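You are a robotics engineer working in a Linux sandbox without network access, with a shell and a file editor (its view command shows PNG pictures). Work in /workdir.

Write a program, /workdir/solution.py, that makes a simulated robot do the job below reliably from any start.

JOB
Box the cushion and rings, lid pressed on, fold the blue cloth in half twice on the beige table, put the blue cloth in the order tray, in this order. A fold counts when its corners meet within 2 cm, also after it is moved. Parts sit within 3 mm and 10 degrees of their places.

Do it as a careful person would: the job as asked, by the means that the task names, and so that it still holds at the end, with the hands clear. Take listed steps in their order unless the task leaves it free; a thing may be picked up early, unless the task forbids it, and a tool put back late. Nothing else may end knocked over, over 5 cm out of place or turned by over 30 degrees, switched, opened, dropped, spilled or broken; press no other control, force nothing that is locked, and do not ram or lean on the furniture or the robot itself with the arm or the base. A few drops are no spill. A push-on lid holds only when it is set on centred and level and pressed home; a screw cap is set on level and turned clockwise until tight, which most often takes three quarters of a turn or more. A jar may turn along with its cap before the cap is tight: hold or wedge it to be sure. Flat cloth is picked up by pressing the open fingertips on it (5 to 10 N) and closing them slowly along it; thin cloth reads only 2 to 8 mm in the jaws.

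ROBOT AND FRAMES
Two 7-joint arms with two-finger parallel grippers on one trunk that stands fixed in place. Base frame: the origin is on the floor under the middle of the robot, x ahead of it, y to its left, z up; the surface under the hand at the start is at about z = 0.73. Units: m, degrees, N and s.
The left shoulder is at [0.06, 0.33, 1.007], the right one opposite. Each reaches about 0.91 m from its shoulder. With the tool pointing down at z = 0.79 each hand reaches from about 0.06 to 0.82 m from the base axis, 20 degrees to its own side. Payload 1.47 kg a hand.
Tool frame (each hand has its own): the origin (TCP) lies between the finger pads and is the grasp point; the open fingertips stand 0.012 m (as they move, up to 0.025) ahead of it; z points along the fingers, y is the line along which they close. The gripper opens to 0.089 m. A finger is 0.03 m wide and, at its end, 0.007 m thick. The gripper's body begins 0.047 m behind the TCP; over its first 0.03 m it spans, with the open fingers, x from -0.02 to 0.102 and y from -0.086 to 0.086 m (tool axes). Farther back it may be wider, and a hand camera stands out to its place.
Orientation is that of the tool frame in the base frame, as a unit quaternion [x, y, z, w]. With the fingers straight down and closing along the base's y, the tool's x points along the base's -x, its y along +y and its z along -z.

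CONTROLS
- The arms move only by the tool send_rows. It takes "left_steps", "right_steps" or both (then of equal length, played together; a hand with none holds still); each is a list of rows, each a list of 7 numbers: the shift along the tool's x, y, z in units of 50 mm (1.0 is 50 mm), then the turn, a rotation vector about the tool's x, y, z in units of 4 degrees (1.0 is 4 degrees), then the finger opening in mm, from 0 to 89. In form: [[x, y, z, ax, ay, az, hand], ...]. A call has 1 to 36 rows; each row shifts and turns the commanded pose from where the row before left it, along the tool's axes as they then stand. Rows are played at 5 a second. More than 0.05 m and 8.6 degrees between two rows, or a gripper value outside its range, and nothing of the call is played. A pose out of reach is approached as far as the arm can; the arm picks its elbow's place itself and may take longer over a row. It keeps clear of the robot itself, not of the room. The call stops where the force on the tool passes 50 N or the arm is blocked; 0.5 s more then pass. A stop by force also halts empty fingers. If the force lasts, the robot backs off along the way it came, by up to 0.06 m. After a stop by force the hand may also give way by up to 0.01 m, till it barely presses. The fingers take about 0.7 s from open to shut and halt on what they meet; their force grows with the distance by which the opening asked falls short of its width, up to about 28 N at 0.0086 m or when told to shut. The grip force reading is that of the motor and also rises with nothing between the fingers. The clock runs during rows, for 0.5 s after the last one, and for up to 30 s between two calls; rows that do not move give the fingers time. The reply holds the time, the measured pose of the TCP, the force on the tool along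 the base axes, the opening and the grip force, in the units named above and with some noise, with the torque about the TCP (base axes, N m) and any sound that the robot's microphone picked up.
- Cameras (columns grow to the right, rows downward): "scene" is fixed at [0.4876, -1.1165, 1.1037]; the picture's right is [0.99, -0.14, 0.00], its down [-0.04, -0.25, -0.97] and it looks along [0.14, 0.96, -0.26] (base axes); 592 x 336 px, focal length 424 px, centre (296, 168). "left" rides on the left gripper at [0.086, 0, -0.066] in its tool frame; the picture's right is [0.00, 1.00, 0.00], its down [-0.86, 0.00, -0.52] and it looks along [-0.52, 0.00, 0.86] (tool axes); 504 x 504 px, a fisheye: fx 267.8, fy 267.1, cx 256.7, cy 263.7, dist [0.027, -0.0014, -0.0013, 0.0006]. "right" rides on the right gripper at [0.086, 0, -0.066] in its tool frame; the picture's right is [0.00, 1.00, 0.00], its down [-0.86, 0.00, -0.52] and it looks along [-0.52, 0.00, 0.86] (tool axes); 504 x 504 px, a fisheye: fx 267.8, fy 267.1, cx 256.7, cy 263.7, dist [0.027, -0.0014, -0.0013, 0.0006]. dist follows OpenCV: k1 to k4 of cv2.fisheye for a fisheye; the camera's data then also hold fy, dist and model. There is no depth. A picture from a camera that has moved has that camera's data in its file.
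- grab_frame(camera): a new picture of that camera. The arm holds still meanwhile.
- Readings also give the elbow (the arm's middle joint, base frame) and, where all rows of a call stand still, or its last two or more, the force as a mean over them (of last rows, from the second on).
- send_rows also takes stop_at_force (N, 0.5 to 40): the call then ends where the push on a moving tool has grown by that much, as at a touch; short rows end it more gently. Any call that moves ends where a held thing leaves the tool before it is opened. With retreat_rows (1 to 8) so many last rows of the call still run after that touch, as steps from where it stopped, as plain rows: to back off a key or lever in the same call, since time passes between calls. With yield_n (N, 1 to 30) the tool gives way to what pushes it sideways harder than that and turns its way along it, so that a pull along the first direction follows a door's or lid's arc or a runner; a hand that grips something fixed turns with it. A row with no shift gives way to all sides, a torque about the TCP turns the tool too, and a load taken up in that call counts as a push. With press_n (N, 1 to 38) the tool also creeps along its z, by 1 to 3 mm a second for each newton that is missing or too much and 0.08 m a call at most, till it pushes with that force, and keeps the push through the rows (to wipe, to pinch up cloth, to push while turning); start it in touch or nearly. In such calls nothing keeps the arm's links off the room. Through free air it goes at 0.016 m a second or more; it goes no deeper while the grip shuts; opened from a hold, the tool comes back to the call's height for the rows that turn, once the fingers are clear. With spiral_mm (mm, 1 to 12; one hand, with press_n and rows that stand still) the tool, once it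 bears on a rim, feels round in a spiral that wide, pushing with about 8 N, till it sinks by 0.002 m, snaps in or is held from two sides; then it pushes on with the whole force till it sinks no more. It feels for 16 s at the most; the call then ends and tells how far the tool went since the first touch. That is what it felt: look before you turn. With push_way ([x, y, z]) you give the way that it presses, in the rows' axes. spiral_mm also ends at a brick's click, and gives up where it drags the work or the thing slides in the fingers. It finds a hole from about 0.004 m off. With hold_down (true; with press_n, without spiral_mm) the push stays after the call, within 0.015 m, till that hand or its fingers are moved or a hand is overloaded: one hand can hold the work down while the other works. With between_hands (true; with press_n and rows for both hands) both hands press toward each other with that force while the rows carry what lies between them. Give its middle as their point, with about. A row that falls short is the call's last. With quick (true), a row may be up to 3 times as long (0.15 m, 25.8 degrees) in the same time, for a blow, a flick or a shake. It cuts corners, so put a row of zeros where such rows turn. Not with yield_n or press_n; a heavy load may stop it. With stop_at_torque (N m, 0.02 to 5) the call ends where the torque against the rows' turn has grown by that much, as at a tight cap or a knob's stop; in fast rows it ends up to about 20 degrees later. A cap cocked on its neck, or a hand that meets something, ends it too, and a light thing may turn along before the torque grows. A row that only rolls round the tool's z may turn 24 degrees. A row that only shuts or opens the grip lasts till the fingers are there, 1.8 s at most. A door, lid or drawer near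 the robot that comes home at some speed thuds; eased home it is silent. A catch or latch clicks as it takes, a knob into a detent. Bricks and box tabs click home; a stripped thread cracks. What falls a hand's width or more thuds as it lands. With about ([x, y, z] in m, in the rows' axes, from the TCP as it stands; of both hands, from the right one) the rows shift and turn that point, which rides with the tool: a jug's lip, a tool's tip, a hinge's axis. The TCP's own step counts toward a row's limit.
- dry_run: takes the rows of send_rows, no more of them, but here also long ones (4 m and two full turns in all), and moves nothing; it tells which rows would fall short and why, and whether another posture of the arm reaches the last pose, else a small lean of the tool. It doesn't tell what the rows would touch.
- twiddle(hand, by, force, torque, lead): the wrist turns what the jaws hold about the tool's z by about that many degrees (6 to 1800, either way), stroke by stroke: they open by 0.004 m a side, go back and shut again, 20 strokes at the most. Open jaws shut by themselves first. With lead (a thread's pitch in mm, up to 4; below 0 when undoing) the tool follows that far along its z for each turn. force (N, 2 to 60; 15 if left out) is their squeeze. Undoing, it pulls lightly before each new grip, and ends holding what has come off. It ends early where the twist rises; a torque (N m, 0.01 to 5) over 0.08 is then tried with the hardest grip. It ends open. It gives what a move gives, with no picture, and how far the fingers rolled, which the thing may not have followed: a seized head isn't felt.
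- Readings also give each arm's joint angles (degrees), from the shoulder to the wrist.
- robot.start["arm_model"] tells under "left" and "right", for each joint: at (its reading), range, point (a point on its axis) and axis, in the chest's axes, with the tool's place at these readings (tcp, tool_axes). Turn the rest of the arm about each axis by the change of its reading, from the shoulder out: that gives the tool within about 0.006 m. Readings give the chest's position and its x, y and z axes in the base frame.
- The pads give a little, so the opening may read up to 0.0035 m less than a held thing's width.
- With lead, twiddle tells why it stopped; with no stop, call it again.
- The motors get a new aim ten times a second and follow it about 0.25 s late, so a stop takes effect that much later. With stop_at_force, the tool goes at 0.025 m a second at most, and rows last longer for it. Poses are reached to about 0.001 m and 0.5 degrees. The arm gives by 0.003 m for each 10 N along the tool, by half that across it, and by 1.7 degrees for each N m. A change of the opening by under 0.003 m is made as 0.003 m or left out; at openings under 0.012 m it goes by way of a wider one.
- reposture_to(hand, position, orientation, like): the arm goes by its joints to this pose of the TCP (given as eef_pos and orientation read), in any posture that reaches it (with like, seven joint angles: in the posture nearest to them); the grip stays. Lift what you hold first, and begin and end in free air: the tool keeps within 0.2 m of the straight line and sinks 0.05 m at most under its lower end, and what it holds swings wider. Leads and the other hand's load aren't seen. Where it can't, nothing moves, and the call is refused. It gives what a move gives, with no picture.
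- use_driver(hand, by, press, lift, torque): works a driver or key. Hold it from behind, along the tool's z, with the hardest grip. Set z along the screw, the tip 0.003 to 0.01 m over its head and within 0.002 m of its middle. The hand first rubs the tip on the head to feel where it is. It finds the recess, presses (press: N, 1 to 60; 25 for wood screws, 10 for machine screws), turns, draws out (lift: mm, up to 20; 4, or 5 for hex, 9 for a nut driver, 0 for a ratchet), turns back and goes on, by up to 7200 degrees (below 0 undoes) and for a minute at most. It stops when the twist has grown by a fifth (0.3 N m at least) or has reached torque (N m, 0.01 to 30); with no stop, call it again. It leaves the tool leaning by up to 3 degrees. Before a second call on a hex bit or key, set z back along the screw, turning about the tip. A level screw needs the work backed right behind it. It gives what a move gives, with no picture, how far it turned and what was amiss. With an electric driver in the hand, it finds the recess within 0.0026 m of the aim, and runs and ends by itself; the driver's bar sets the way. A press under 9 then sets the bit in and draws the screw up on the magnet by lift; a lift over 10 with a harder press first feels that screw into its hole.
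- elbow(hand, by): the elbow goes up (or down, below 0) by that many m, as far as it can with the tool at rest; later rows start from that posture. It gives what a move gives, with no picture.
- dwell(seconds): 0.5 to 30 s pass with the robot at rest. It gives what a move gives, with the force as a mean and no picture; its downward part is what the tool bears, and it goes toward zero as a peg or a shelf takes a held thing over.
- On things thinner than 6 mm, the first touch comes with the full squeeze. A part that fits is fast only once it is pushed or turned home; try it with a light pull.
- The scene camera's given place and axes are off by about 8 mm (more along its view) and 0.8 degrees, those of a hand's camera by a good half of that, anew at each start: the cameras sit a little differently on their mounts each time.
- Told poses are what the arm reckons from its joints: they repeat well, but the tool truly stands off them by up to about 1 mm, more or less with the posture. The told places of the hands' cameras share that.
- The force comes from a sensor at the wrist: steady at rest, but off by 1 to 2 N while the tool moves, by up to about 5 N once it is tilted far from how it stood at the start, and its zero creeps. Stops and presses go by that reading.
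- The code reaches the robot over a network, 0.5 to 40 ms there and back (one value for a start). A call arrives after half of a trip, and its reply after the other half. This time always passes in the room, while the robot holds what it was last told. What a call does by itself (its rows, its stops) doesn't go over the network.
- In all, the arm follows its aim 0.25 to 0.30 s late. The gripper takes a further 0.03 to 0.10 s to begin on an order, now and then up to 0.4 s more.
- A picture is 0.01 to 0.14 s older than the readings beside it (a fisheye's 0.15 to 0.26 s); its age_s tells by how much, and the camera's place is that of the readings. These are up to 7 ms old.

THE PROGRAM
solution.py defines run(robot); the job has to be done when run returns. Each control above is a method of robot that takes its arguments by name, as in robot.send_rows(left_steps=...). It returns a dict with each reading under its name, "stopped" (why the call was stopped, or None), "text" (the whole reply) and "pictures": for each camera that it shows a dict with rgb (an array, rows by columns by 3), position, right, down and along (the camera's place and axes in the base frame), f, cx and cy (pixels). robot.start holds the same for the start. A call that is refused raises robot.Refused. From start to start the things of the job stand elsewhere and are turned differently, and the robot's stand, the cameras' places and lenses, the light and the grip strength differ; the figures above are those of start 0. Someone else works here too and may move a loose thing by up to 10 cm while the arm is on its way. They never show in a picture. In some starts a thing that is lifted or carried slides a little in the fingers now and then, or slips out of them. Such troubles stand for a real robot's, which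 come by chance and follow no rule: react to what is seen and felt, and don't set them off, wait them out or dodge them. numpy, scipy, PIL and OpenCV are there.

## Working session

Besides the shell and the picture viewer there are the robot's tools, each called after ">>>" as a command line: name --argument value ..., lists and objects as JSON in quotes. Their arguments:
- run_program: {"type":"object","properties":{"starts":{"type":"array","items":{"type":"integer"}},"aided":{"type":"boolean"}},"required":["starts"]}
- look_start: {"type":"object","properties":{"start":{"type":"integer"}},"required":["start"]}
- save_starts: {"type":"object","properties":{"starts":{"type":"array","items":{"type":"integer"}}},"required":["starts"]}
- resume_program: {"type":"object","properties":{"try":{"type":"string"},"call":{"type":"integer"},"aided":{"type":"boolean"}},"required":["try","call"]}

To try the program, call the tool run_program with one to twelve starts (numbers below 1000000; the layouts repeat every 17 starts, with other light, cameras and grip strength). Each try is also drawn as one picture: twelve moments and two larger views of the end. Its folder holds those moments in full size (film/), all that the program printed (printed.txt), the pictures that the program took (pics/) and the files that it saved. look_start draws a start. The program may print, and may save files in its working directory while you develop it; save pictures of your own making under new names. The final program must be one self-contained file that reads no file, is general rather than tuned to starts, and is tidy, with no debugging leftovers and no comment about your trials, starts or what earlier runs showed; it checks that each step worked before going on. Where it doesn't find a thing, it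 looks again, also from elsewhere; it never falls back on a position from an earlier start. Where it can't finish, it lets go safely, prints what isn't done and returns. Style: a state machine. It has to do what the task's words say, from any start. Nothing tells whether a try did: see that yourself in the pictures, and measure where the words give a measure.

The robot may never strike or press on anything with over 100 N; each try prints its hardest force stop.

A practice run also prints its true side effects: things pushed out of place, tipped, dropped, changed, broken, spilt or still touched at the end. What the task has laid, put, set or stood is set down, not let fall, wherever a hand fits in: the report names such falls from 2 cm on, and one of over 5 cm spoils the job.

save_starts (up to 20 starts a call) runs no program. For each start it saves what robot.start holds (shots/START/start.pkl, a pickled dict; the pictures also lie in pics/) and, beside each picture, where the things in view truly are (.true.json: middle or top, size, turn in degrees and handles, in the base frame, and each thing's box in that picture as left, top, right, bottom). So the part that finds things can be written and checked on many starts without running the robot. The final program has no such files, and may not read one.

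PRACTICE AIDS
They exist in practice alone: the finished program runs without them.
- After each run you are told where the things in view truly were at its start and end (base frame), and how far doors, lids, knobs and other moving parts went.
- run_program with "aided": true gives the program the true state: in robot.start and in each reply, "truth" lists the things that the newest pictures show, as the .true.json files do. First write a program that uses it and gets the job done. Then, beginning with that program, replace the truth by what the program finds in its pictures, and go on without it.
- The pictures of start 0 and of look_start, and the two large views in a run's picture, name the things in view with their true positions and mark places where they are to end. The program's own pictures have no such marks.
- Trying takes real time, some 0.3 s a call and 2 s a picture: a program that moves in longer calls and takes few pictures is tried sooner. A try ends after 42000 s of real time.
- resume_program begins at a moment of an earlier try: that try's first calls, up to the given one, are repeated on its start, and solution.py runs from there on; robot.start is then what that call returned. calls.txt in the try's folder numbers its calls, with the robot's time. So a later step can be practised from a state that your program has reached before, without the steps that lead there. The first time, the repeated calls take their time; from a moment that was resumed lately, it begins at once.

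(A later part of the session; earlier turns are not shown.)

```bash
cd /workdir && cat dev/q16.py dev/qlib.py dev/job.py dev/spyc.py dev/spy.py dev/full.py
```

```text
def run(robot):
    job=restore(robot); self=F=job.folding; rig=F.rig; H='left'
    def pics(t,h='left'):
        rig.picture(h); SH.append(cv2.resize(SPY['pics'][-1][2]['rgb'][60:400,60:450,::-1],(390,340))); SH[-1]=cv2.convertScaleAbs(SH[-1],alpha=1.5); label(t)
    def show(t,way):
        C=truth(rig); o=LAST['order']; M=np.array([direction(way-90),direction(way)])
        print(f'{t:8}',*[','.join(map(str,mm([*M@(C[k]-C[o[0]])[:2],C[k,2]-C[o[0],2]]))) for k in o[1:]],'z0',mm(C[o[0],2]-0.73),'XY',mm(max(np.linalg.norm((a-b)[:2]) for a in C for b in C)),'3D',mm(max(np.linalg.norm(a-b) for a in C for b in C)))
    try:
        LAST['state']='deliver'; rec(rig,'before',False); LAST['state']=''
        F.outline=F.observe(); corner,out=Quad(F.outline).corner(2); show('before',out)
        F.withdraw({'right':Cell.PARK['right']}); tray=F.cell.tray; way=nearest_angle(tray.yaw+45,135,90); ahead=direction(way)
        ins,h=[(0.027,0.04),(0.027,0.055)][VAR]
        place=corner-ins*direction(out)
        F.pinch({H:place},{H:out},89,4); pics('pinched'); show('pinched',out)
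        E=tray.middle-0.22*ahead; pts=[place,place+0.07*direction(out),E-0.07*ahead,E]; path=[]; tail=place-0.1*direction(out)
        for u in np.linspace(0,1,13)[1:]:
            p=sum(c*q for c,q in zip(((1-u)**3,3*u*(1-u)**2,3*u*u*(1-u),u**3),pts)); tail=p+0.1*unit(tail-p)
            path.append(reaching(H,at(p,TABLE_Z+0.015),heading(p-tail)))
        F.go({H:path},step=0.02,rest=1); pics('near'); show('near',heading(p-tail))
        for s in (-0.185,-0.1,-0.02,0.045,0.085):
            p=tray.middle+s*ahead; tail=p+0.1*unit(tail-p)
            F.go({H:[reaching(H,at(p,TABLE_Z+(h if s<0.08 else 0.012)),heading(p-tail))]},step=0.015,rest=1); pics(f'{s}'); show(f'{s}',heading(p-tail))
        F.drop(); show('dropped',way)
        try: F.inspect()
        finally: top(F,0.15)
    except Trouble as e: print('TROUBLE',e)
    finally: sheet(); finish()
def scene(F): truth(F.rig); SH.append(cv2.resize(TOP['scene'][60:210,190:362,::-1],(390,340)))
def cam(F,h=None):
    if h: F.rig.picture(h)
    SH.append(cv2.resize(SPY['pics'][-1][2]['rgb'][110:420,80:435,::-1],(390,340)))
def top(F,half=0.195):
    _,h,pic=SPY['pics'][-1][:3]; v=View(pic,F.cell.mounts[h],F.cell.table); g=Grid(F.outline.centre,half,half/195); SH.append(g.warp(v,v.rgb,0.733)[365:25:-1,::-1,::-1].copy()[:340,:390])
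def label(t): cv2.putText(SH[-1],str(t),(5,22),0,0.7,(0,255,255),2)
def sheet():
    while len(SH)%4 or not SH: SH.append(np.zeros((340,390,3),np.uint8))
    cv2.imwrite('sheet.png',np.vstack([np.hstack(SH[i:i+4]) for i in range(0,len(SH),4)]))


# --------------------------------------------------------------------------
# The state machine
# --------------------------------------------------------------------------

class State:
    """A step, how often it may be begun, and what frees the hands and follows when it fails."""

    def __init__(self, step, tries, recover, after_trouble=None):
        self.step, self.tries, self.recover, self.after_trouble = step, tries, recover, after_trouble


class Job:
    def __init__(self, robot):
        self.robot, self.cell = robot, Cell(robot)
        self.boxing, self.folding = boxing, folding = Boxing(self.cell), Folding(self.cell)
        self.states = {
            "survey": State(boxing.survey, 3, boxing.free_hand),
            "set box": State(boxing.set_box, 8, boxing.free_hand),
            "calibrate": State(boxing.calibrate, 4, boxing.free_hand),
            "cushion": State(boxing.put_cushion, 8, boxing.free_hand),
            "ring": State(boxing.put_ring, 18, boxing.free_hand),
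            "lid": State(boxing.put_lid, 8, boxing.free_hand),
            "press": State(boxing.press_lid, 6, boxing.free_hand),
            "lane": State(folding.find_lane, 3, folding.free_hands),
            "size up": State(folding.size_up, 50, folding.free_hands),
            "draw out": State(folding.draw_out, 12, folding.free_hands, "size up"),
            "open": State(folding.open_out, 48, folding.free_right_hand),
            "turn out": State(folding.turn_out, 14, folding.free_hands, "size up"),
            "smooth": State(folding.smooth, 14, folding.free_hands, "size up"),
            "turn over": State(folding.turn_over, 8, folding.free_hands, "size up"),
            "first fold": State(folding.first_fold, 8, folding.free_hands, "size up"),
            "second fold": State(folding.second_fold, 8, folding.free_hands, "size up"),
            "deliver": State(folding.deliver, 8, folding.free_hands, "size up"),
            "inspect": State(folding.inspect, 8, folding.free_hands, "size up"),
        }

    def attempt(self, step):
        """Runs a step; gives what it returns, or None if it failed."""
        try:
            return step()
        except (Trouble, self.robot.Refused) as trouble:
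            print(f"  trouble: {trouble}")
            return None

    def run(self, name="survey"):
        while name != "done" and self.states[name].tries:
            state = self.states[name]
            state.tries -= 1
            print(name)
            following = self.attempt(state.step)
            if following is None:
                self.attempt(state.recover)
            name = following or state.after_trouble or name
        self.attempt(self.folding.free_hands)
        self.attempt(lambda: self.folding.withdraw(Cell.PARK))
        print("done" if name == "done" else f"not done: the step '{name}' and all that follows it")


def run(robot):
    Job(robot).run()
TOP={'n':0,'im':None}; SH=[]; LAST={'state':'','ey':0,'order':None}
mm=lambda v:(np.asarray(v)*1000).round().astype(int).tolist()
def cloth_of(r):
    t=thing(r,'blue cloth'); return t[0] if t else None
def truth(rig):
    if not rig.robot.start.get('truth'): return None
    fr=rig.robot.grab_frame(camera='scene'); TOP['scene']=fr['pictures']['scene']['rgb']; t=cloth_of(fr); return np.array(t['own_corners']) if t else None
def tpx(q): return (int((q[1]-TOP['c'][1])*1000+260),int((q[0]-TOP['c'][0])*1000+240))
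def tsave(): cv2.imwrite(f"top{TOP['n']:02d}.png",TOP['im'])
def _obs(s,rig,o,*a):
    _,cam,pic=SPY['pics'][-1][:3]
    v=View(pic,s.cell.mounts[cam],s.cell.table)
    TOP['c']=c=s.lane+(0.16,0) if cam=='right' else s.cell.tray.middle; g=Grid(c,0.26,0.001)
    im=g.warp(v,v.rgb,0.732)[20:500,:,::-1].copy(); TOP['im']=im; TOP['n']+=1
    if not o.found: tsave(); return 'not found'
    t=cloth_of(rig.frame); m=f'top{TOP["n"]} cover {o.cover:.2f}'; Q=Quad(o)
    if t:
        C=np.array(t['own_corners'])
        for i,q in enumerate(C): cv2.circle(im,tpx(q),2,(0,0,255),-1); cv2.putText(im,str(i),(tpx(q)[0]+4,tpx(q)[1]),0,0.6,(0,255,255),2)
        if Q.flaw<0.03: m+=f" true {mm(np.linalg.norm(C-np.roll(C,1,0),axis=1))}"
    if Q.flaw<0.03: m+=f" quad {mm(Q.sides)} flaw {Q.flaw*1000:.0f}"
    cv2.putText(im,f"{TOP['n']} f{s.folds}",(5,20),0,0.8,(0,255,255),2); tsave()
    return m
spy(Folding,'observe',_obs)
REC=[]
def rec(rig,tag,show=True):
    st=LAST['state']
    if st not in ('first_fold','second_fold','deliver'): return
    C=truth(rig)
    if C is None: return
    if tag=='before':
        LAST['C0']=C; o=np.argsort(C[:,0 if st=='first_fold' else 1])
        if st=='first_fold': LAST['pairs']=list(zip(sorted(o[:2],key=lambda i:C[i,1]),sorted(o[2:],key=lambda i:C[i,1])))
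        elif st=='second_fold' or not LAST.get('order'):
            r=sorted(o[:2],key=lambda i:C[i,2]); LAST['order']=[r[0],r[1]]+sorted(o[2:],key=lambda i:(i-r[0])%2)
        if st!='first_fold': LAST['pairs']=[(LAST['order'][0],k) for k in LAST['order'][1:]]
    P=LAST['pairs']; m=' '.join(','.join(map(str,mm(C[b]-C[a]))) for a,b in P)
    if st!='deliver': m+=' slid '+' '.join(','.join(map(str,mm((C-LAST['C0'])[a,:2]))) for a in sorted({a for a,b in P}))
    if st!='first_fold' and (tag in('ironed','let_go') or st=='deliver'): m+=f" XY {mm(max(np.linalg.norm((a-b)[:2]) for a in C for b in C))} 3D {mm(max(np.linalg.norm(a-b) for a in C for b in C))}"
    REC.append(dict(t=rig.reading['time'],state=st,tag=tag,C=C,pairs=P,tips={h:rig.pose(h).p+0.025*rig.pose(h).R[:,2] for h in SHOULDER}))
    if show: print(f"{rig.reading['time']:6.1f}   {st[:6]} {tag:8} {m}")
def _state(n):
    f=getattr(Folding,n)
    def g(self):
        LAST['state']=n; LAST['ey']=0
        try: return f(self)
        finally:
            LAST['state']=''
            if LAST['ey']>self.cell.tray.middle[1]+0.08: print(f"   elbow y up to {LAST['ey']:.3f}")
    setattr(Folding,n,g)
for _n in ('size_up','draw_out','open_out','turn_out','smooth','turn_over','first_fold','second_fold','deliver'):
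    if hasattr(Folding,_n): _state(_n)
_snd=Rig.send
def snd(self,rows,**o):
    r=_snd(self,rows,**o); LAST['ey']=max(LAST['ey'],self.reading['left_elbow'][1]); return r
Rig.send=snd
_pinch=Folding.pinch
def pinch(self,places,yaws,*a,**k):
    for h,xy in places.items():
        d=direction(yaws[h]+90)*0.02; cv2.line(TOP['im'],tpx(xy-d),tpx(xy+d),(0,255,0),2); cv2.putText(TOP['im'],h[0],tpx(xy+0.012),0,0.6,(0,255,0),2)
    tsave(); rec(self.rig,'before',LAST['state']=='deliver')
    try:
        _pinch(self,places,yaws,*a,**k); rec(self.rig,'pinched',LAST['state']!='first_fold')
    finally: print(f"{self.rig.reading['time']:6.1f} pinch",*[f"{h[0]} {self.rig.width(h)*1000:.1f}mm {self.rig.squeeze(h):.0f}N" for h in places])
Folding.pinch=pinch
_iron=Folding.iron
def iron(self,*a,**k):
    _iron(self,*a,**k); rec(self.rig,'ironed')
Folding.iron=iron
_lo=Folding.lift_off
def lo(self,*a,**k):
    rec(self.rig,'stroked',LAST.get('verbose')); _lo(self,*a,**k)
Folding.lift_off=lo
_dr=Folding.drop
def dr(self):
    rec(self.rig,'landed'); _dr(self); rec(self.rig,'dropped',LAST['state']=='deliver')
Folding.drop=dr
_lg=Folding.let_go
def lg(self,*a,**k):
    rec(self.rig,'laid'); _lg(self,*a,**k); rec(self.rig,'let_go')
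Folding.let_go=lg
_cc=close_corner; CLOSE=[]
def close_corner(view,guess,outward,z):
    r=_cc(view,guess,outward,z); t,h,pic,T,_=SPY['pics'][-1]; c=cloth_of({'truth':T}); C=np.array(c['own_corners']) if c else None
    CLOSE.append(dict(t=t,hand=h,pic=pic,C=C,guess=guess,outward=outward,z=z,r=r,p=view.p,R=view.R,state=LAST['state']))
    if LAST.get('quiet'): return r
    if r is None: print(f'{t:6.1f} sight {h} none')
    elif C is not None: print(f'{t:6.1f} sight {h}',*[','.join(map(str,mm(r-q[:2]))) for q in C[np.argsort(C[:,2])] if np.linalg.norm(r-q[:2])<0.04])
    return r
_cal=Folding.calibrate
def cal(self,*a):
    LAST['quiet']=True
    try: _cal(self,*a); m=self.cell.mounts['left']; print('left mount',(m[:3]*1000).round(1),np.degrees(m[3:]).round(2))
    finally: LAST['quiet']=False
Folding.calibrate=cal
def _lane(s,rig,r,*a):
    cell=s.cell; t=[x for x in thing(rig.frame,'order tray')]; T=cell.tray
    print('CTX',repr((cell.mounts['right'].tolist(),cell.table.colour.tolist(),cell.table.corner.tolist(),(cell.board.middle.tolist(),*(2*cell.board.half).tolist(),cell.board.yaw))))
    SPY['picsA']=SPY['pics']; SPY['pics']=SPY['pics'][-1:]
    return f"lane {s.lane.round(3)} tray {T.middle.round(3)} {T.half.round(3)} {T.yaw%90:.1f}"+(f" true {t[0].get('top',t[0].get('centre'))} {t[0]['yaw']%90}" if t else '')
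spy(Folding,'find_lane',_lane)
_insp=Folding.inspect
def insp(self):
    try:
        LAST['state']='deliver'; rec(self.rig,'final'); LAST['state']=''
        return _insp(self)
    finally: print(f"{self.rig.reading['time']:6.1f} inspect",_obs(self,self.rig,self.outline),f"in tray {self.cell.tray.distance(self.outline.rim).max():.3f}" if self.outline.found else '')
Folding.inspect=insp
def finish():
    print('END',round(time.time()-T0)); pickle.dump(SPY['pics'],open('spy.pkl','wb')); pickle.dump(REC,open('rec.pkl','wb')); pickle.dump(CLOSE,open('close.pkl','wb')); pickle.dump(SPY.get('picsA',[]),open('spya.pkl','wb')); sys.stdout=sys.__stdout__


# ---- debugging (development only) ----
import sys, time, pickle, functools
T0=time.time(); SPY={'pics':[]}
NAMES={'box':'ring box','lid':'ring box lid','cushion':'ring cushion','ring':'copper ring'}
def thing(r,name): return [t for t in (r.get('truth') or []) if t['name']==name]
def vs(rig,b):
    if b is None: return 'None'
    T=thing(getattr(rig,'frame',{}),NAMES[b.shape.name]); s=f'{b.shape.name} {b.p.round(4)} yaw {b.yaw:.1f} tilt {b.tilt:.1f} sup {b.support:.2f}'
    if T:
        t=min(T,key=lambda t:np.linalg.norm(t['centre']-b.p)); s+=f" err {((b.p-t['centre'])*1000).round(1)} {(b.yaw-t['yaw']+90)%180-90:.1f} truetilt {t['tilt']}"
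    return s
def spy(cls,name,after):
    f=getattr(cls,name)
    @functools.wraps(f)
    def g(self,*a,**k):
        r=f(self,*a,**k); rig=getattr(self,'rig',self); m=after(self,rig,r,*a)
        if m: print(f"{rig.reading['time']:6.1f} {name}",m)
        return r
    setattr(cls,name,g)
def _send(s,rig,r,*a):
    R=rig.reading; x={k:v for k,v in R.items() if 'as much as was asked' not in str(v) and not k.startswith(('left_','right_','chest','left joints','right joints','stops so')) and k not in('time','stopped','text','pictures','truth')}
    st=R['stopped'] if R['stopped'] and 'as much as was asked' not in R['stopped'] else ''
    return f'{x} {st}' if x or st else None
spy(Rig,'send',_send)
def _pic(s,rig,r,*a):
    SPY['pics'].append((rig.reading['time'],a[0],r,rig.frame.get('truth'),{k:v for k,v in rig.reading.items() if k not in('pictures','truth','text')}))
spy(Rig,'picture',_pic)
spy(Rig,'shut',lambda s,rig,r,h,*a:f"w {rig.width(h)} F {rig.reading[h+'_grasp_force']}")
spy(Boxing,'measure',lambda s,rig,r,*a:vs(rig,r))
spy(Boxing,'see_held',lambda s,rig,r,*a:vs(rig,r)+f" inhand {(rig.pose('right').R.T@(r.p-rig.pose('right').p)*1000).round(1)} was {(a[0].p*1000).round(1)}")
spy(Boxing,'find_box',lambda s,rig,r,*a:vs(rig,s.box))
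spy(Boxing,'sink',lambda s,rig,r,*a:f"short {r*1000:.1f} off {((rig.pose('right').p-a[0].p)[:2]*1000).round(1)} stop {rig.stopped}")
spy(Boxing,'enter_by_corner',lambda s,rig,r,*a:f"stop {rig.stopped} F {rig.force('right')}")
spy(Boxing,'empty_pockets',lambda s,rig,r,*a:str(r))
spy(Boxing,'free_place',lambda s,rig,r,*a:str(r))
spy(Boxing,'calibrate',lambda s,rig,r,*a:f'{(s.cell.mounts["right"][:3]*1000).round(1)} {np.degrees(s.cell.mounts["right"][3:]).round(2)}')
def cycles(job):
    F=job.folding; su=job.states['size up'].step; ins=job.states['inspect'].step
    def size_up():
        n=su(); tag={'first fold':'flat','second fold':'strip','deliver':'square'}.get(n)
        if tag: closeups(F,'right',tag)
        return n
    def inspect():
        try: ins()
        except Trouble as e: print('  trouble:',e)
        if F.outline.found: closeups(F,'left','tray')
        F.folds=0; F.avoid=F.cell.tray.middle+(-0.1,0.1); return 'size up'
    job.states['size up'].step=size_up; job.states['inspect'].step=inspect
    for st in job.states.values(): st.tries*=3
def run(robot):
    sys.stdout=open('log.txt','w',1)
    job=Job(robot); cycles(job); capped(job,75)
    Folding.STROKE=bool(int(abs(robot.start['pictures']['scene']['position'][0])*10000)%2); print('STROKE',Folding.STROKE)
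    try: job.run()
    finally: finish()
```

```bash
cd /workdir && cat dev/motion.py dev/outline.py dev/cell.py && cat runs/067_start3/printed.txt | head -40; ls runs/067_start3
```

```text
import cv2
import numpy as np
from scipy import ndimage
from scipy.optimize import least_squares
from scipy.spatial.transform import Rotation
from scipy.stats import theilslopes

# --------------------------------------------------------------------------
# Geometry
# --------------------------------------------------------------------------

UP = np.array([0.0, 0.0, 1.0])
TABLE_Z = 0.73
SHOULDER_Z = 1.007
SHOULDER = {"left": np.array([0.06, 0.33]), "right": np.array([0.06, -0.33])}


def rotation(vector):
    return Rotation.from_rotvec(vector).as_matrix()


def rotvec(matrix):
    return Rotation.from_matrix(matrix).as_rotvec()


def turn_z(degrees):
    return rotation(np.radians(degrees) * UP)


def unit(vector):
    vector = np.asarray(vector, float)
    return vector / (np.linalg.norm(vector) + 1e-12)


def heading(vector):
    return float(np.degrees(np.arctan2(vector[1], vector[0])))


def direction(degrees):
    return np.array([np.cos(np.radians(degrees)), np.sin(np.radians(degrees))])


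def nearest_angle(angle, to, period=360.0):
    return angle + period * np.round((to - angle) / period)


def at(xy, z):
    return np.array([xy[0], xy[1], z], float)


def tip_reach(opening):
    """How far the fingertips stand ahead of the TCP at this opening (m)."""
    return float(np.interp(opening, [0.0, 0.02, 0.04, 0.055, 0.07, 0.089],
                           [0.0250, 0.0250, 0.0238, 0.0217, 0.0184, 0.012]))


class Pose:
    """A tool pose: the TCP, the wrist's unwrapped yaw and a lean off the vertical.

    At yaw 180 the camera is on the side away from the robot and the wrist is
    in the middle of its range. The lean is a rotation vector in the base frame.
    """

    FLIP = np.diag([-1.0, 1.0, -1.0])

    def __init__(self, p, yaw, lean=(0.0, 0.0, 0.0)):
        self.p = np.array(p, float)
        self.yaw = float(yaw)
        self.lean = np.array(lean, float)

    @property
    def R(self):
        return rotation(self.lean) @ turn_z(self.yaw) @ self.FLIP

    @classmethod
    def of(cls, p, R, yaw_near):
        axis = np.cross(-UP, R[:, 2])
        lean = unit(axis) * np.arctan2(np.linalg.norm(axis), -R[2, 2])
        level = rotation(-lean) @ R @ cls.FLIP
        return cls(p, nearest_angle(heading(level[:, 0]), yaw_near), lean)

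    def shifted(self, by):
        return Pose(self.p + by, self.yaw, self.lean)

    def at_height(self, z):
        return Pose(at(self.p, z), self.yaw, self.lean)

    def toward(self, other, share):
        return Pose(self.p + share * (other.p - self.p),
                    self.yaw + share * (other.yaw - self.yaw),
                    self.lean + share * (other.lean - self.lean))


def mid_yaw(hand, xy):
    """The yaw at which this hand's wrist is in the middle of its range."""
    return 180.0 + heading(np.asarray(xy)[:2] - SHOULDER[hand])


def in_reach(hand, pose, farthest=0.635):
    """Whether the wrist would be neither too near the shoulder nor too far from it."""
    along = pose.R[:, 2]
    wrist = pose.p - 0.247 * along - at(SHOULDER[hand], SHOULDER_Z)
    wrist -= 0.076 * unit(wrist - (wrist @ along) * along)
    return 0.108 < np.linalg.norm(wrist) < farthest


# --------------------------------------------------------------------------
# Motion
# --------------------------------------------------------------------------

class Trouble(Exception):
    """A step did not work; the state machine decides what comes next."""


class Rig:
    """The two arms, driven by poses in the base frame."""

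    def __init__(self, robot):
        self.robot = robot
        self.reading = robot.start
        self.short = False
        self.sounds = ""
        self.jaw = {hand: 0.0 if self.squeeze(hand) > 3 else min(89.0, 1000 * self.width(hand)) for hand in SHOULDER}

    def pose(self, hand):
        p = self.reading[hand + "_eef_pos"]
        R = Rotation.from_quat(self.reading[hand + "_orientation"]).as_matrix()
        roll = self.reading[hand + "_joint angles"][6]
        return Pose.of(p, R, mid_yaw(hand, p) + (roll if hand == "left" else -roll))

    def width(self, hand):
        return self.reading[hand + "_grip_width"]

    def squeeze(self, hand):
        return self.reading[hand + "_grasp_force"]

    def force(self, hand):
        return np.array(self.reading.get(hand + "_mean force", self.reading[hand + "_contact_force"]))

    @property
    def stopped(self):
        return bool(self.reading["stopped"])

    def send(self, rows, **options):
        steps = {hand + "_steps": [[float(v) for v in row] for row in rows[hand]] for hand in rows}
        self.reading = self.robot.send_rows(**steps, **options)
        self.short = any("out of reach" in key for key in self.reading)
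        self.sounds += str(self.reading.get("heard", ""))
        for hand in rows:
            self.jaw[hand] = rows[hand][-1][6]
        return not (self.stopped or self.short)

    def sample(self, paths, step, turn):
        """Cuts the hands' paths into poses that lie a row apart."""
        now = {hand: self.pose(hand) for hand in paths}
        poses = {hand: [] for hand in paths}
        for goals in zip(*paths.values()):
            goals = dict(zip(paths, goals))
            count = 1
            for hand, goal in goals.items():
                angle = np.hypot(goal.yaw - now[hand].yaw,
                                 np.degrees(np.linalg.norm(goal.lean - now[hand].lean)))
                count = max(count, np.linalg.norm(goal.p - now[hand].p) / step, angle / turn)
            count = int(np.ceil(count))
            for hand, goal in goals.items():
                poses[hand] += [now[hand].toward(goal, (i + 1) / count) for i in range(count)]
            now = goals
        return poses

    def rows(self, hand, poses, jaw=None):
        jaw = self.jaw[hand] if jaw is None else jaw
        rows, last = [], self.pose(hand)
        for pose in poses:
            R = last.R
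            rows.append([*(R.T @ (pose.p - last.p) / 0.05),
                         *(np.degrees(rotvec(R.T @ pose.R)) / 4), jaw])
            last = pose
        return rows

    def follow(self, paths, jaw=None, step=0.045, turn=8.0, rest=0, **options):
        """Plays a list of poses for each hand; False if it was stopped or fell short."""
        poses = self.sample(paths, step, turn)
        for hand in poses:
            poses[hand] += poses[hand][-1:] * rest
        for first in range(0, len(next(iter(poses.values()))), 36):
            rows = {hand: self.rows(hand, poses[hand][first:first + 36], jaw) for hand in poses}
            if not self.send(rows, **options):
                return False
        return True

    def move(self, hand, *poses, **options):
        return self.follow({hand: list(poses)}, **options)

    def unwind(self, hand):
        """Brings an arm whose elbow has swung aside back upright; the hand has to be high up."""
        joints, now = self.reading[hand + "_joint angles"], self.pose(hand)
        if abs(joints[2]) < 50:
            return
        aim = heading(now.p[:2] - SHOULDER[hand]) * (1 if hand == "right" else -1)
        roll = (now.yaw - mid_yaw(hand, now.p)) * (1 if hand == "left" else -1)
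        try:
            self.reading = self.robot.reposture_to(
                hand=hand, position=now.p.tolist(), orientation=Rotation.from_matrix(now.R).as_quat().tolist(),
                like=[aim, 0.0, 0.0, joints[3], 0.0, joints[5], float(np.clip(roll, -170, 170))])
        except self.robot.Refused:
            pass

    def lift_elbow(self, hand):
        """Brings the elbow back over the line from shoulder to hand if it has swung aside."""
        elbow = np.array(self.reading[hand + "_elbow"])[:2] - SHOULDER[hand]
        if abs(elbow @ direction(heading(self.pose(hand).p[:2] - SHOULDER[hand]) + 90)) > 0.08:
            self.reading = self.robot.elbow(hand=hand, by=0.3)

    def set_jaws(self, hands, opening, rows=1, **options):
        """Takes the jaws of these hands to an opening (mm) in so many rows."""
        return self.send({hand: [[0, 0, 0, 0, 0, 0, value] for value in
                                 np.linspace(self.jaw[hand], opening, rows + 1)[1:]]
                          for hand in hands}, **options)

    def press(self, hands, force, rows, **options):
        """Pushes along the tools with this force for so many rows."""
        return self.send({hand: [[0, 0, 0, 0, 0, 0, self.jaw[hand]]] * rows for hand in hands},
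                         press_n=force, **options)

    def shut(self, hand, opening=0.0):
        """Shuts the jaws towards an opening (mm), again if they stall with a weak grip."""
        for _ in range(3):
            self.set_jaws([hand], opening)
            if self.squeeze(hand) > 14 or 1000 * self.width(hand) < opening + 1:
                return
            self.set_jaws([hand], min(89.0, 1000 * self.width(hand) + 4))

    def picture(self, camera):
        self.frame = self.robot.grab_frame(camera=camera)
        return self.frame["pictures"][camera]


# --------------------------------------------------------------------------
# The cloth's outline
# --------------------------------------------------------------------------

CLOTH_SIDE = 0.30


def cloth_pixels(view):
    return ((view.blue > 0.21) & (view.green > 0.06) & (view.blue > 0.6 * view.green)).astype(np.float32)


class Leg:
    """The straight stretch of an outline that begins at a vertex."""

    def __init__(self, rim):
        away = np.maximum.accumulate(np.linalg.norm(rim - rim[0], axis=1))
        self.length = 0.05
        for _ in range(4):
            points = rim[(away > 0.008) & (away < max(self.length - 0.008, 0.025))]
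            self.origin = points.mean(0)
            self.way = np.linalg.svd(points - self.origin, full_matrices=False)[2][0]
            self.way *= np.sign(self.way @ (self.origin - rim[0]))
            off = np.abs((rim - self.origin) @ [-self.way[1], self.way[0]])
            self.length = away[np.argmax((off > 0.006) & (away > 0.015))]


class Corner:
    """A vertex of the outline, with the straight legs on both its sides."""

    def __init__(self, rim, index):
        rim = np.roll(rim, -index, 0)
        self.p = rim[0]
        self.legs = first, second = Leg(rim), Leg(np.roll(rim[::-1], 1, 0))
        self.inward = unit(first.way + second.way)
        self.angle = (heading(second.way) - heading(first.way)) % 360
        self.sharp = False
        if 55 < self.angle < 125:
            share = np.linalg.solve(np.stack([first.way, -second.way], 1), second.origin - first.origin)[0]
            meet = first.origin + share * first.way
            away = np.linalg.norm(rim - meet, axis=1)
            self.sharp = away.min() < np.interp(min(first.length, second.length), [0.06, 0.14], [0.009, 0.02])
            if self.sharp:
                self.p = meet if away.min() < 0.009 else rim[np.argmin(away)]

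    @property
    def clean(self):
        """Whether it looks like one of the cloth's own corners, lying flat."""
        return self.sharp and abs(self.angle - 90) < 13 and min(leg.length for leg in self.legs) > 0.05


class Outline:
    """The cloth as seen from above. Its rim and its corners run anticlockwise."""

    def __init__(self, view, around):
        grid, z = Grid(around, 0.4, 0.001), TABLE_Z + 0.002
        mask = (grid.warp(view, cloth_pixels(view), z) > 0.5) & (view.table.depth(grid.points(z)) > -0.015)
        mask = ndimage.binary_fill_holes(largest(ndimage.binary_opening(mask, iterations=2)))
        self.cover = mask.sum() * grid.cell ** 2 / CLOTH_SIDE ** 2
        self.found = self.cover > 0.06
        if not self.found:
            return
        contour = max(cv2.findContours(mask.astype(np.uint8), cv2.RETR_EXTERNAL, cv2.CHAIN_APPROX_NONE)[0], key=len)
        self.rim = grid.to_xy(contour[:, 0])
        self.inside = grid.to_xy(np.argwhere(mask)[::3, ::-1])
        self.centre = self.inside.mean(0)
        vertices = grid.to_xy(cv2.approxPolyDP(contour, 0.004 / grid.cell, True)[:, 0])
        corners = [Corner(self.rim, np.argmin(np.linalg.norm(self.rim - p, axis=1))) for p in vertices]
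        self.corners = [corner for corner in corners if corner.angle < 150]

    def inward(self, point, radius=0.045):
        near = self.inside[np.linalg.norm(self.inside - point, axis=1) < radius]
        return unit((near.mean(0) if len(near) else self.centre) - point)

    def farthest(self, point):
        return self.rim[np.argmax(np.linalg.norm(self.rim - point, axis=1))]

    def hems(self):
        """Pairs of clean corners with a straight side of the cloth's length between them."""
        clean = [corner for corner in self.corners if corner.clean]
        return [(a, b) for a in clean for b in clean
                if abs(np.linalg.norm(b.p - a.p) - CLOTH_SIDE) < 0.035 and a.legs[0].way @ unit(b.p - a.p) > 0.98
                and b.legs[1].way @ unit(a.p - b.p) > 0.98]


class Quad:
    """Four straight sides fitted to an outline, anticlockwise from the near right corner.

    Its flaw is the greatest distance between it and the outline.
    """

    def __init__(self, outline):
        rim = outline.rim
        yaw = nearest_angle(long_side(rim)[3], 0, 90)
        marks = [np.argmax(rim @ direction(yaw + turn)) for turn in (225, 315, 45, 135)]
        normals, offsets = [], []
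        for k in range(4):
            side = np.roll(rim, -marks[k], 0)[:max(8, (marks[(k + 1) % 4] - marks[k]) % len(rim))]
            side = side[len(side) // 12:len(side) - len(side) // 12]
            normals.append(np.linalg.svd(side - side.mean(0), full_matrices=False)[2][1])
            offsets.append(normals[-1] @ side.mean(0))
        self.corners = np.array([np.linalg.lstsq([normals[k - 1], normals[k]], [offsets[k - 1], offsets[k]],
                                                 rcond=None)[0] for k in range(4)])
        ends = np.roll(self.corners, -1, 0)
        self.middles, self.sides = (self.corners + ends) / 2, np.linalg.norm(ends - self.corners, axis=1)
        apart = np.linalg.norm(np.linspace(self.corners, ends, 120).reshape(-1, 1, 2) - rim[::2], axis=2)
        self.flaw = max(apart.min(0).max(), apart.min(1).max())

    def corner(self, k):
        """A corner and its outward heading."""
        return self.corners[k], heading(sum(unit(self.corners[k] - self.corners[(k + step) % 4]) for step in (1, 3)))

    def measures(self, length, width, within, flaw=0.015):
        """Whether it is a rectangle of this size, length along x and width along y."""
        return self.flaw < flaw and np.abs(self.sides - (length, width, length, width)).max() < within


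def close_corner(view, guess, outward, z):
    """Where two edges of the cloth meet near a guess, in a view from close by; None if they do not show."""
    cell, axes = 0.0005, np.array([direction(outward - 45), direction(outward + 45)])
    steps = np.arange(-0.09, 0.05, cell)
    points = guess + steps[:, None, None] * axes[0] + steps[None, :, None] * axes[1]
    mask = view.sample(cloth_pixels(view), view.project(np.insert(points, 2, z, axis=2))) > 0.5
    mask = largest(ndimage.binary_opening(mask, iterations=2))
    cells = np.argwhere(mask)
    tip = cells[np.argmax(cells.sum(1))] if len(cells) else np.zeros(2, int)
    if tip.min() < 0.04 / cell or tip.max() > len(steps) - 4:
        return None
    slopes, offsets = [], []
    for image, end in ((mask, tip[1]), (mask.T, tip[0])):
        along = np.arange(max(0, end - round(0.055 / cell)), end - round(0.008 / cell))
        edge = len(steps) - 0.5 - np.argmax(image[::-1, along], axis=0)
        slope = theilslopes(edge, along)[0]
        offset = np.median(edge - slope * along)
        if abs(slope) > 0.4 or np.median(np.abs(edge - slope * along - offset)) > 0.002 / cell:
            return None
        slopes.append(slope)
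        offsets.append(offset)
    return guess + (steps[0] + cell * np.linalg.solve([[1, -slopes[0]], [-slopes[1], 1]], offsets)) @ axes


def mount_from_point(views, sightings, z):
    """The mounting error that makes a camera's sightings of one point agree."""
    pixels = [view.project(at(xy, z)) for view, xy in zip(views, sightings)]
    doubt = spread(4, 4, 4, 0.5, 0.5, 0.5)

    def misses(trial):
        for view in views:
            view.remount(trial * doubt)
        places = np.array([view.on_plane(pixel, z)[:2] for view, pixel in zip(views, pixels)])
        return np.concatenate([(places - places.mean(0)).ravel() / 0.0007, trial])

    return least_squares(misses, np.zeros(6)).x * doubt


# --------------------------------------------------------------------------
# The work cell: the arms, their cameras and what stands fixed
# --------------------------------------------------------------------------

class Cell:
    TRAVEL_Z = TABLE_Z + 0.105
    PARK = {"left": Pose((0.40, 0.34, 1.03), 180), "right": Pose((0.42, -0.33, 1.03), 180)}

    def __init__(self, robot):
        self.rig = Rig(robot)
        self.mounts = {hand: np.zeros(6) for hand in SHOULDER}
        self.table = Table()
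        self.board = None
        self.tray = None

    def look(self, hand="right"):
        """A view from a hand's camera. The table's colour is known as the right one shows it."""
        return View(self.rig.picture(hand), self.mounts[hand], self.table,
                    self.table.colour if hand == "right" else None)

    def rise(self, hand):
        """Lifts an empty hand straight up to a safe height."""
        for _ in range(3):
            now = self.rig.pose(hand)
            if now.p[2] > self.TRAVEL_Z - 0.003 or self.rig.move(hand, now.at_height(self.TRAVEL_Z), step=0.02):
                return

    def travel(self, hand, goal, jaw=None):
        """Goes up to a safe height, across, and down to the goal."""
        now = self.rig.pose(hand)
        path = [now.at_height(self.TRAVEL_Z)] if now.p[2] < self.TRAVEL_Z - 0.003 else []
        path += [goal.at_height(self.TRAVEL_Z)] if goal.p[2] < self.TRAVEL_Z else []
        if not self.rig.move(hand, *path, goal, jaw=jaw, rest=2):
            raise Trouble(self.rig.reading["stopped"] or f"the {hand} hand cannot reach its place")

    def look_from(self, pose):
        self.travel("right", pose)
        return self.look()
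calls.txt
close.pkl
film
film.png
log.txt
pics
printed.txt
rec.pkl
sheet.png
solution.py
spy.pkl
spya.pkl
top01.png
top02.png
```

```bash
cd /workdir && cat runs/067_start3/log.txt; cat dev/dbg.py | head -50; cut -c1-300 dev/ctx.py | tail -9; cat dev/q8.py; cat dev/mkctx.py
```

```text
CTX ([-0.00029766006642936455, 0.003318019558499683, 0.00032716273479472516, -0.006681681663502404, 0.009454171675500745, -0.004968568442640699], [131.0, 116.0, 93.0], [0.20700000000000002, -0.4072], ([0.38648998737335205, -0.15352001786231995], 0.24160818755626678, 0.20110803842544556, -74.93150329589844))
lane [0.33  0.131] tray [0.381 0.445] [0.116 0.115] 80.0
 509.0 observe top1 cover 0.29 true [8, 7, 7, 13] quad [160, 160, 165, 157] flaw 5
before   -4,-4,5 -2,1,10 -9,4,9 z0 2 XY 9 3D 13
 534.5 pinch l 7.3mm 12N
pinched  -4,-4,3 -3,0,5 -11,3,5 z0 3 XY 11 3D 12
near     -4,-4,3 -3,1,5 -10,4,5 z0 3 XY 11 3D 12
-0.185   -3,-5,3 -2,1,4 -10,4,4 z0 3 XY 11 3D 12
-0.1     -3,-5,3 -3,1,4 -11,4,4 z0 3 XY 11 3D 12
-0.02    -3,-3,2 -5,5,6 -12,10,5 z0 2 XY 16 3D 17
0.045    1,0,4 0,9,7 -8,12,7 z0 8 XY 15 3D 16
0.085    1,0,5 0,10,7 -8,12,7 z0 8 XY 16 3D 16
dropped  1,-1,5 0,11,8 -5,15,8 z0 8 XY 17 3D 18
 550.2   delive final    1,0,5 -6,9,8 -13,9,8 XY 17 3D 18
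 554.6 inspect top2 cover 0.25 true [5, 12, 7, 18] quad [162, 161, 143, 137] flaw 10 in tray -0.022
END 162
import pickle, time
def thing(r,name): return [t for t in r['truth'] if t['name']==name]
def cloth(r):
    t=thing(r,'blue cloth') if 'truth' in r else None
    return t[0] if t else None
def dproject(c,P):
    M=np.stack([c['right'],c['down'],c['along']]); X=(np.asarray(P)-c['position'])@M.T
    r=np.hypot(X[...,0],X[...,1])+1e-12; th=np.arctan2(r,X[...,2]); k=c['dist']; t2=th*th
    s=th*(1+t2*(k[0]+t2*(k[1]+t2*(k[2]+t2*k[3]))))/r
    return np.stack([c['cx']+c['f']*s*X[...,0],c['cy']+c['fy']*s*X[...,1]],-1)
def dortho(c,cen,half=0.24,res=0.001,z=0.732):
    n=int(2*half/res); a=(np.arange(n)-n/2)*res
    P=np.stack(np.broadcast_arrays(cen[0]+a[:,None],cen[1]+a[None,:],z),-1)
    uv=dproject(c,P).astype(np.float32)
    return cv2.remap(c['rgb'],uv[...,0],uv[...,1],cv2.INTER_LINEAR)
NS=[0]; T0=time.time()
def show(b,h,tag=''):
    r=b.reading
    print(tag,h,'t',r['time'],'real',round(time.time()-T0),r[h+'_eef_pos'],'F',r[h+'_contact_force'],'w',r[h+'_grip_width'],r[h+'_grasp_force'],[v for k,v in r.items() if 'reach' in k] or '')
def top(b,h,cen,tag='',z=1.03):
    b.move(h,Pose([cen[0]-0.06,cen[1],z],180),rest=2); pic=b.picture(h); c=cloth(b.frame)
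    im=dortho(pic,cen)[...,::-1].copy()
    if c:
        for i,q in enumerate(c['own_corners']):
            u=(int((q[1]-cen[1])*1000+240),int((q[0]-cen[0])*1000+240)); cv2.circle(im,u,2,(0,0,255),-1); cv2.putText(im,str(i),(u[0]+4,u[1]),0,0.5,(0,255,255),1)
        C=np.array(c['own_corners'])
        print(tag,'t',b.reading['time'],c['own_corners'],c['lies_open'],c['top_z'],np.linalg.norm(C-np.roll(C,1,0),axis=1).round(3))
    cv2.putText(im,tag,(5,15),0,0.6,(0,255,255),1)
    cv2.imwrite(f'top{NS[0]:02d}.png',im); NS[0]+=1
    return c
def pinch(b,G,open_mm=40,z=0.73,f=7,n=6):
    b.follow({h:[b.pose(h).at_height(max(0.85,b.pose(h).p[2])),Pose(at(g,0.85),y),Pose(at(g,z+0.031),y)] for h,(g,y) in G.items()},jaw=open_mm)
    if b.short or b.stopped: print('approach',b.reading['text'])
    for h in G:
        b.set_jaws([h],open_mm,4,press_n=f)
        b.set_jaws([h],0,n,press_n=f); show(b,h,'closed')
PARK={'left':Pose([0.35,0.5,1.0],180),'right':Pose([0.35,-0.4,1.0],180)}
def restore(robot):
    sys.stdout=open('log.txt','w',1)
    job=Job(robot); cell,F=job.cell,job.folding
    p=np.array(robot.grab_frame(camera='scene')['pictures']['scene']['position'])
    c,lane,tm,th,ty=CTX[min(CTX,key=lambda k:np.linalg.norm(p-k))]
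    cell.mounts['right']=np.array(c[0]); cell.table.colour=np.array(c[1],np.float32); cell.table.corner=np.array(c[2]); cell.board=Patch(*c[3])
    cell.tray=Patch(tm,2*th[0],2*th[1],ty); F.lane=np.array([max(c[2][0]+0.08,0.33),lane[1]])
    print('CTX',repr(c)); print(f'lane {F.lane} tray {np.array(tm)} {np.array(th)} {ty}')
    return job
LAST["verbose"]=True
def run(robot):
    job=restore(robot); F=job.folding; rig=F.rig
    try:
        F.outline=F.observe(); F.smooth()
        F.outline=F.observe(); top(F); F.first_fold()
        F.outline=F.observe(); top(F); F.second_fold()
        F.outline=F.observe(); top(F,0.12)
        if F.deliver()=='size up': F.outline=F.observe(); F.deliver()
        cam(F,'left')
        try: F.inspect()
        finally: top(F,0.15)
    except Trouble as e: print('TROUBLE',e)
    finally: sheet(); finish()
import glob,re,json,numpy as np
D={}
for r in sorted(glob.glob('/workdir/runs/*/log.txt')):
    log=open(r).read(); m=re.search(r'CTX (.*)',log); l=re.search(r'lane \[(.*?)\] tray \[(.*?)\] \[(.*?)\] (\S+)',log)
    j=glob.glob(r[:-7]+'pics/000_scene.json')
    if m and l and j:
        f=lambda s:[float(x) for x in s.split()]
        D[tuple(np.round(json.load(open(j[0]))['position'],3).tolist())]=(eval(m.group(1)),f(l.group(1)),f(l.group(2)),f(l.group(3)),float(l.group(4)))
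open('/workdir/dev/ctx.py','w').write('CTX='+repr(D)+'''
def restore(robot):
    sys.stdout=open('log.txt','w',1)
    job=Job(robot); cell,F=job.cell,job.folding
    p=np.array(robot.grab_frame(camera='scene')['pictures']['scene']['position'])
    c,lane,tm,th,ty=CTX[min(CTX,key=lambda k:np.linalg.norm(p-k))]
    cell.mounts['right']=np.array(c[0]); cell.table.colour=np.array(c[1],np.float32); cell.table.corner=np.array(c[2]); cell.board=Patch(*c[3])
    cell.tray=Patch(tm,2*th[0],2*th[1],ty); F.lane=np.array([max(c[2][0]+0.08,0.33),lane[1]])
    print('CTX',repr(c)); print(f'lane {F.lane} tray {np.array(tm)} {np.array(th)} {ty}')
    return job
''')
print(len(D))
```

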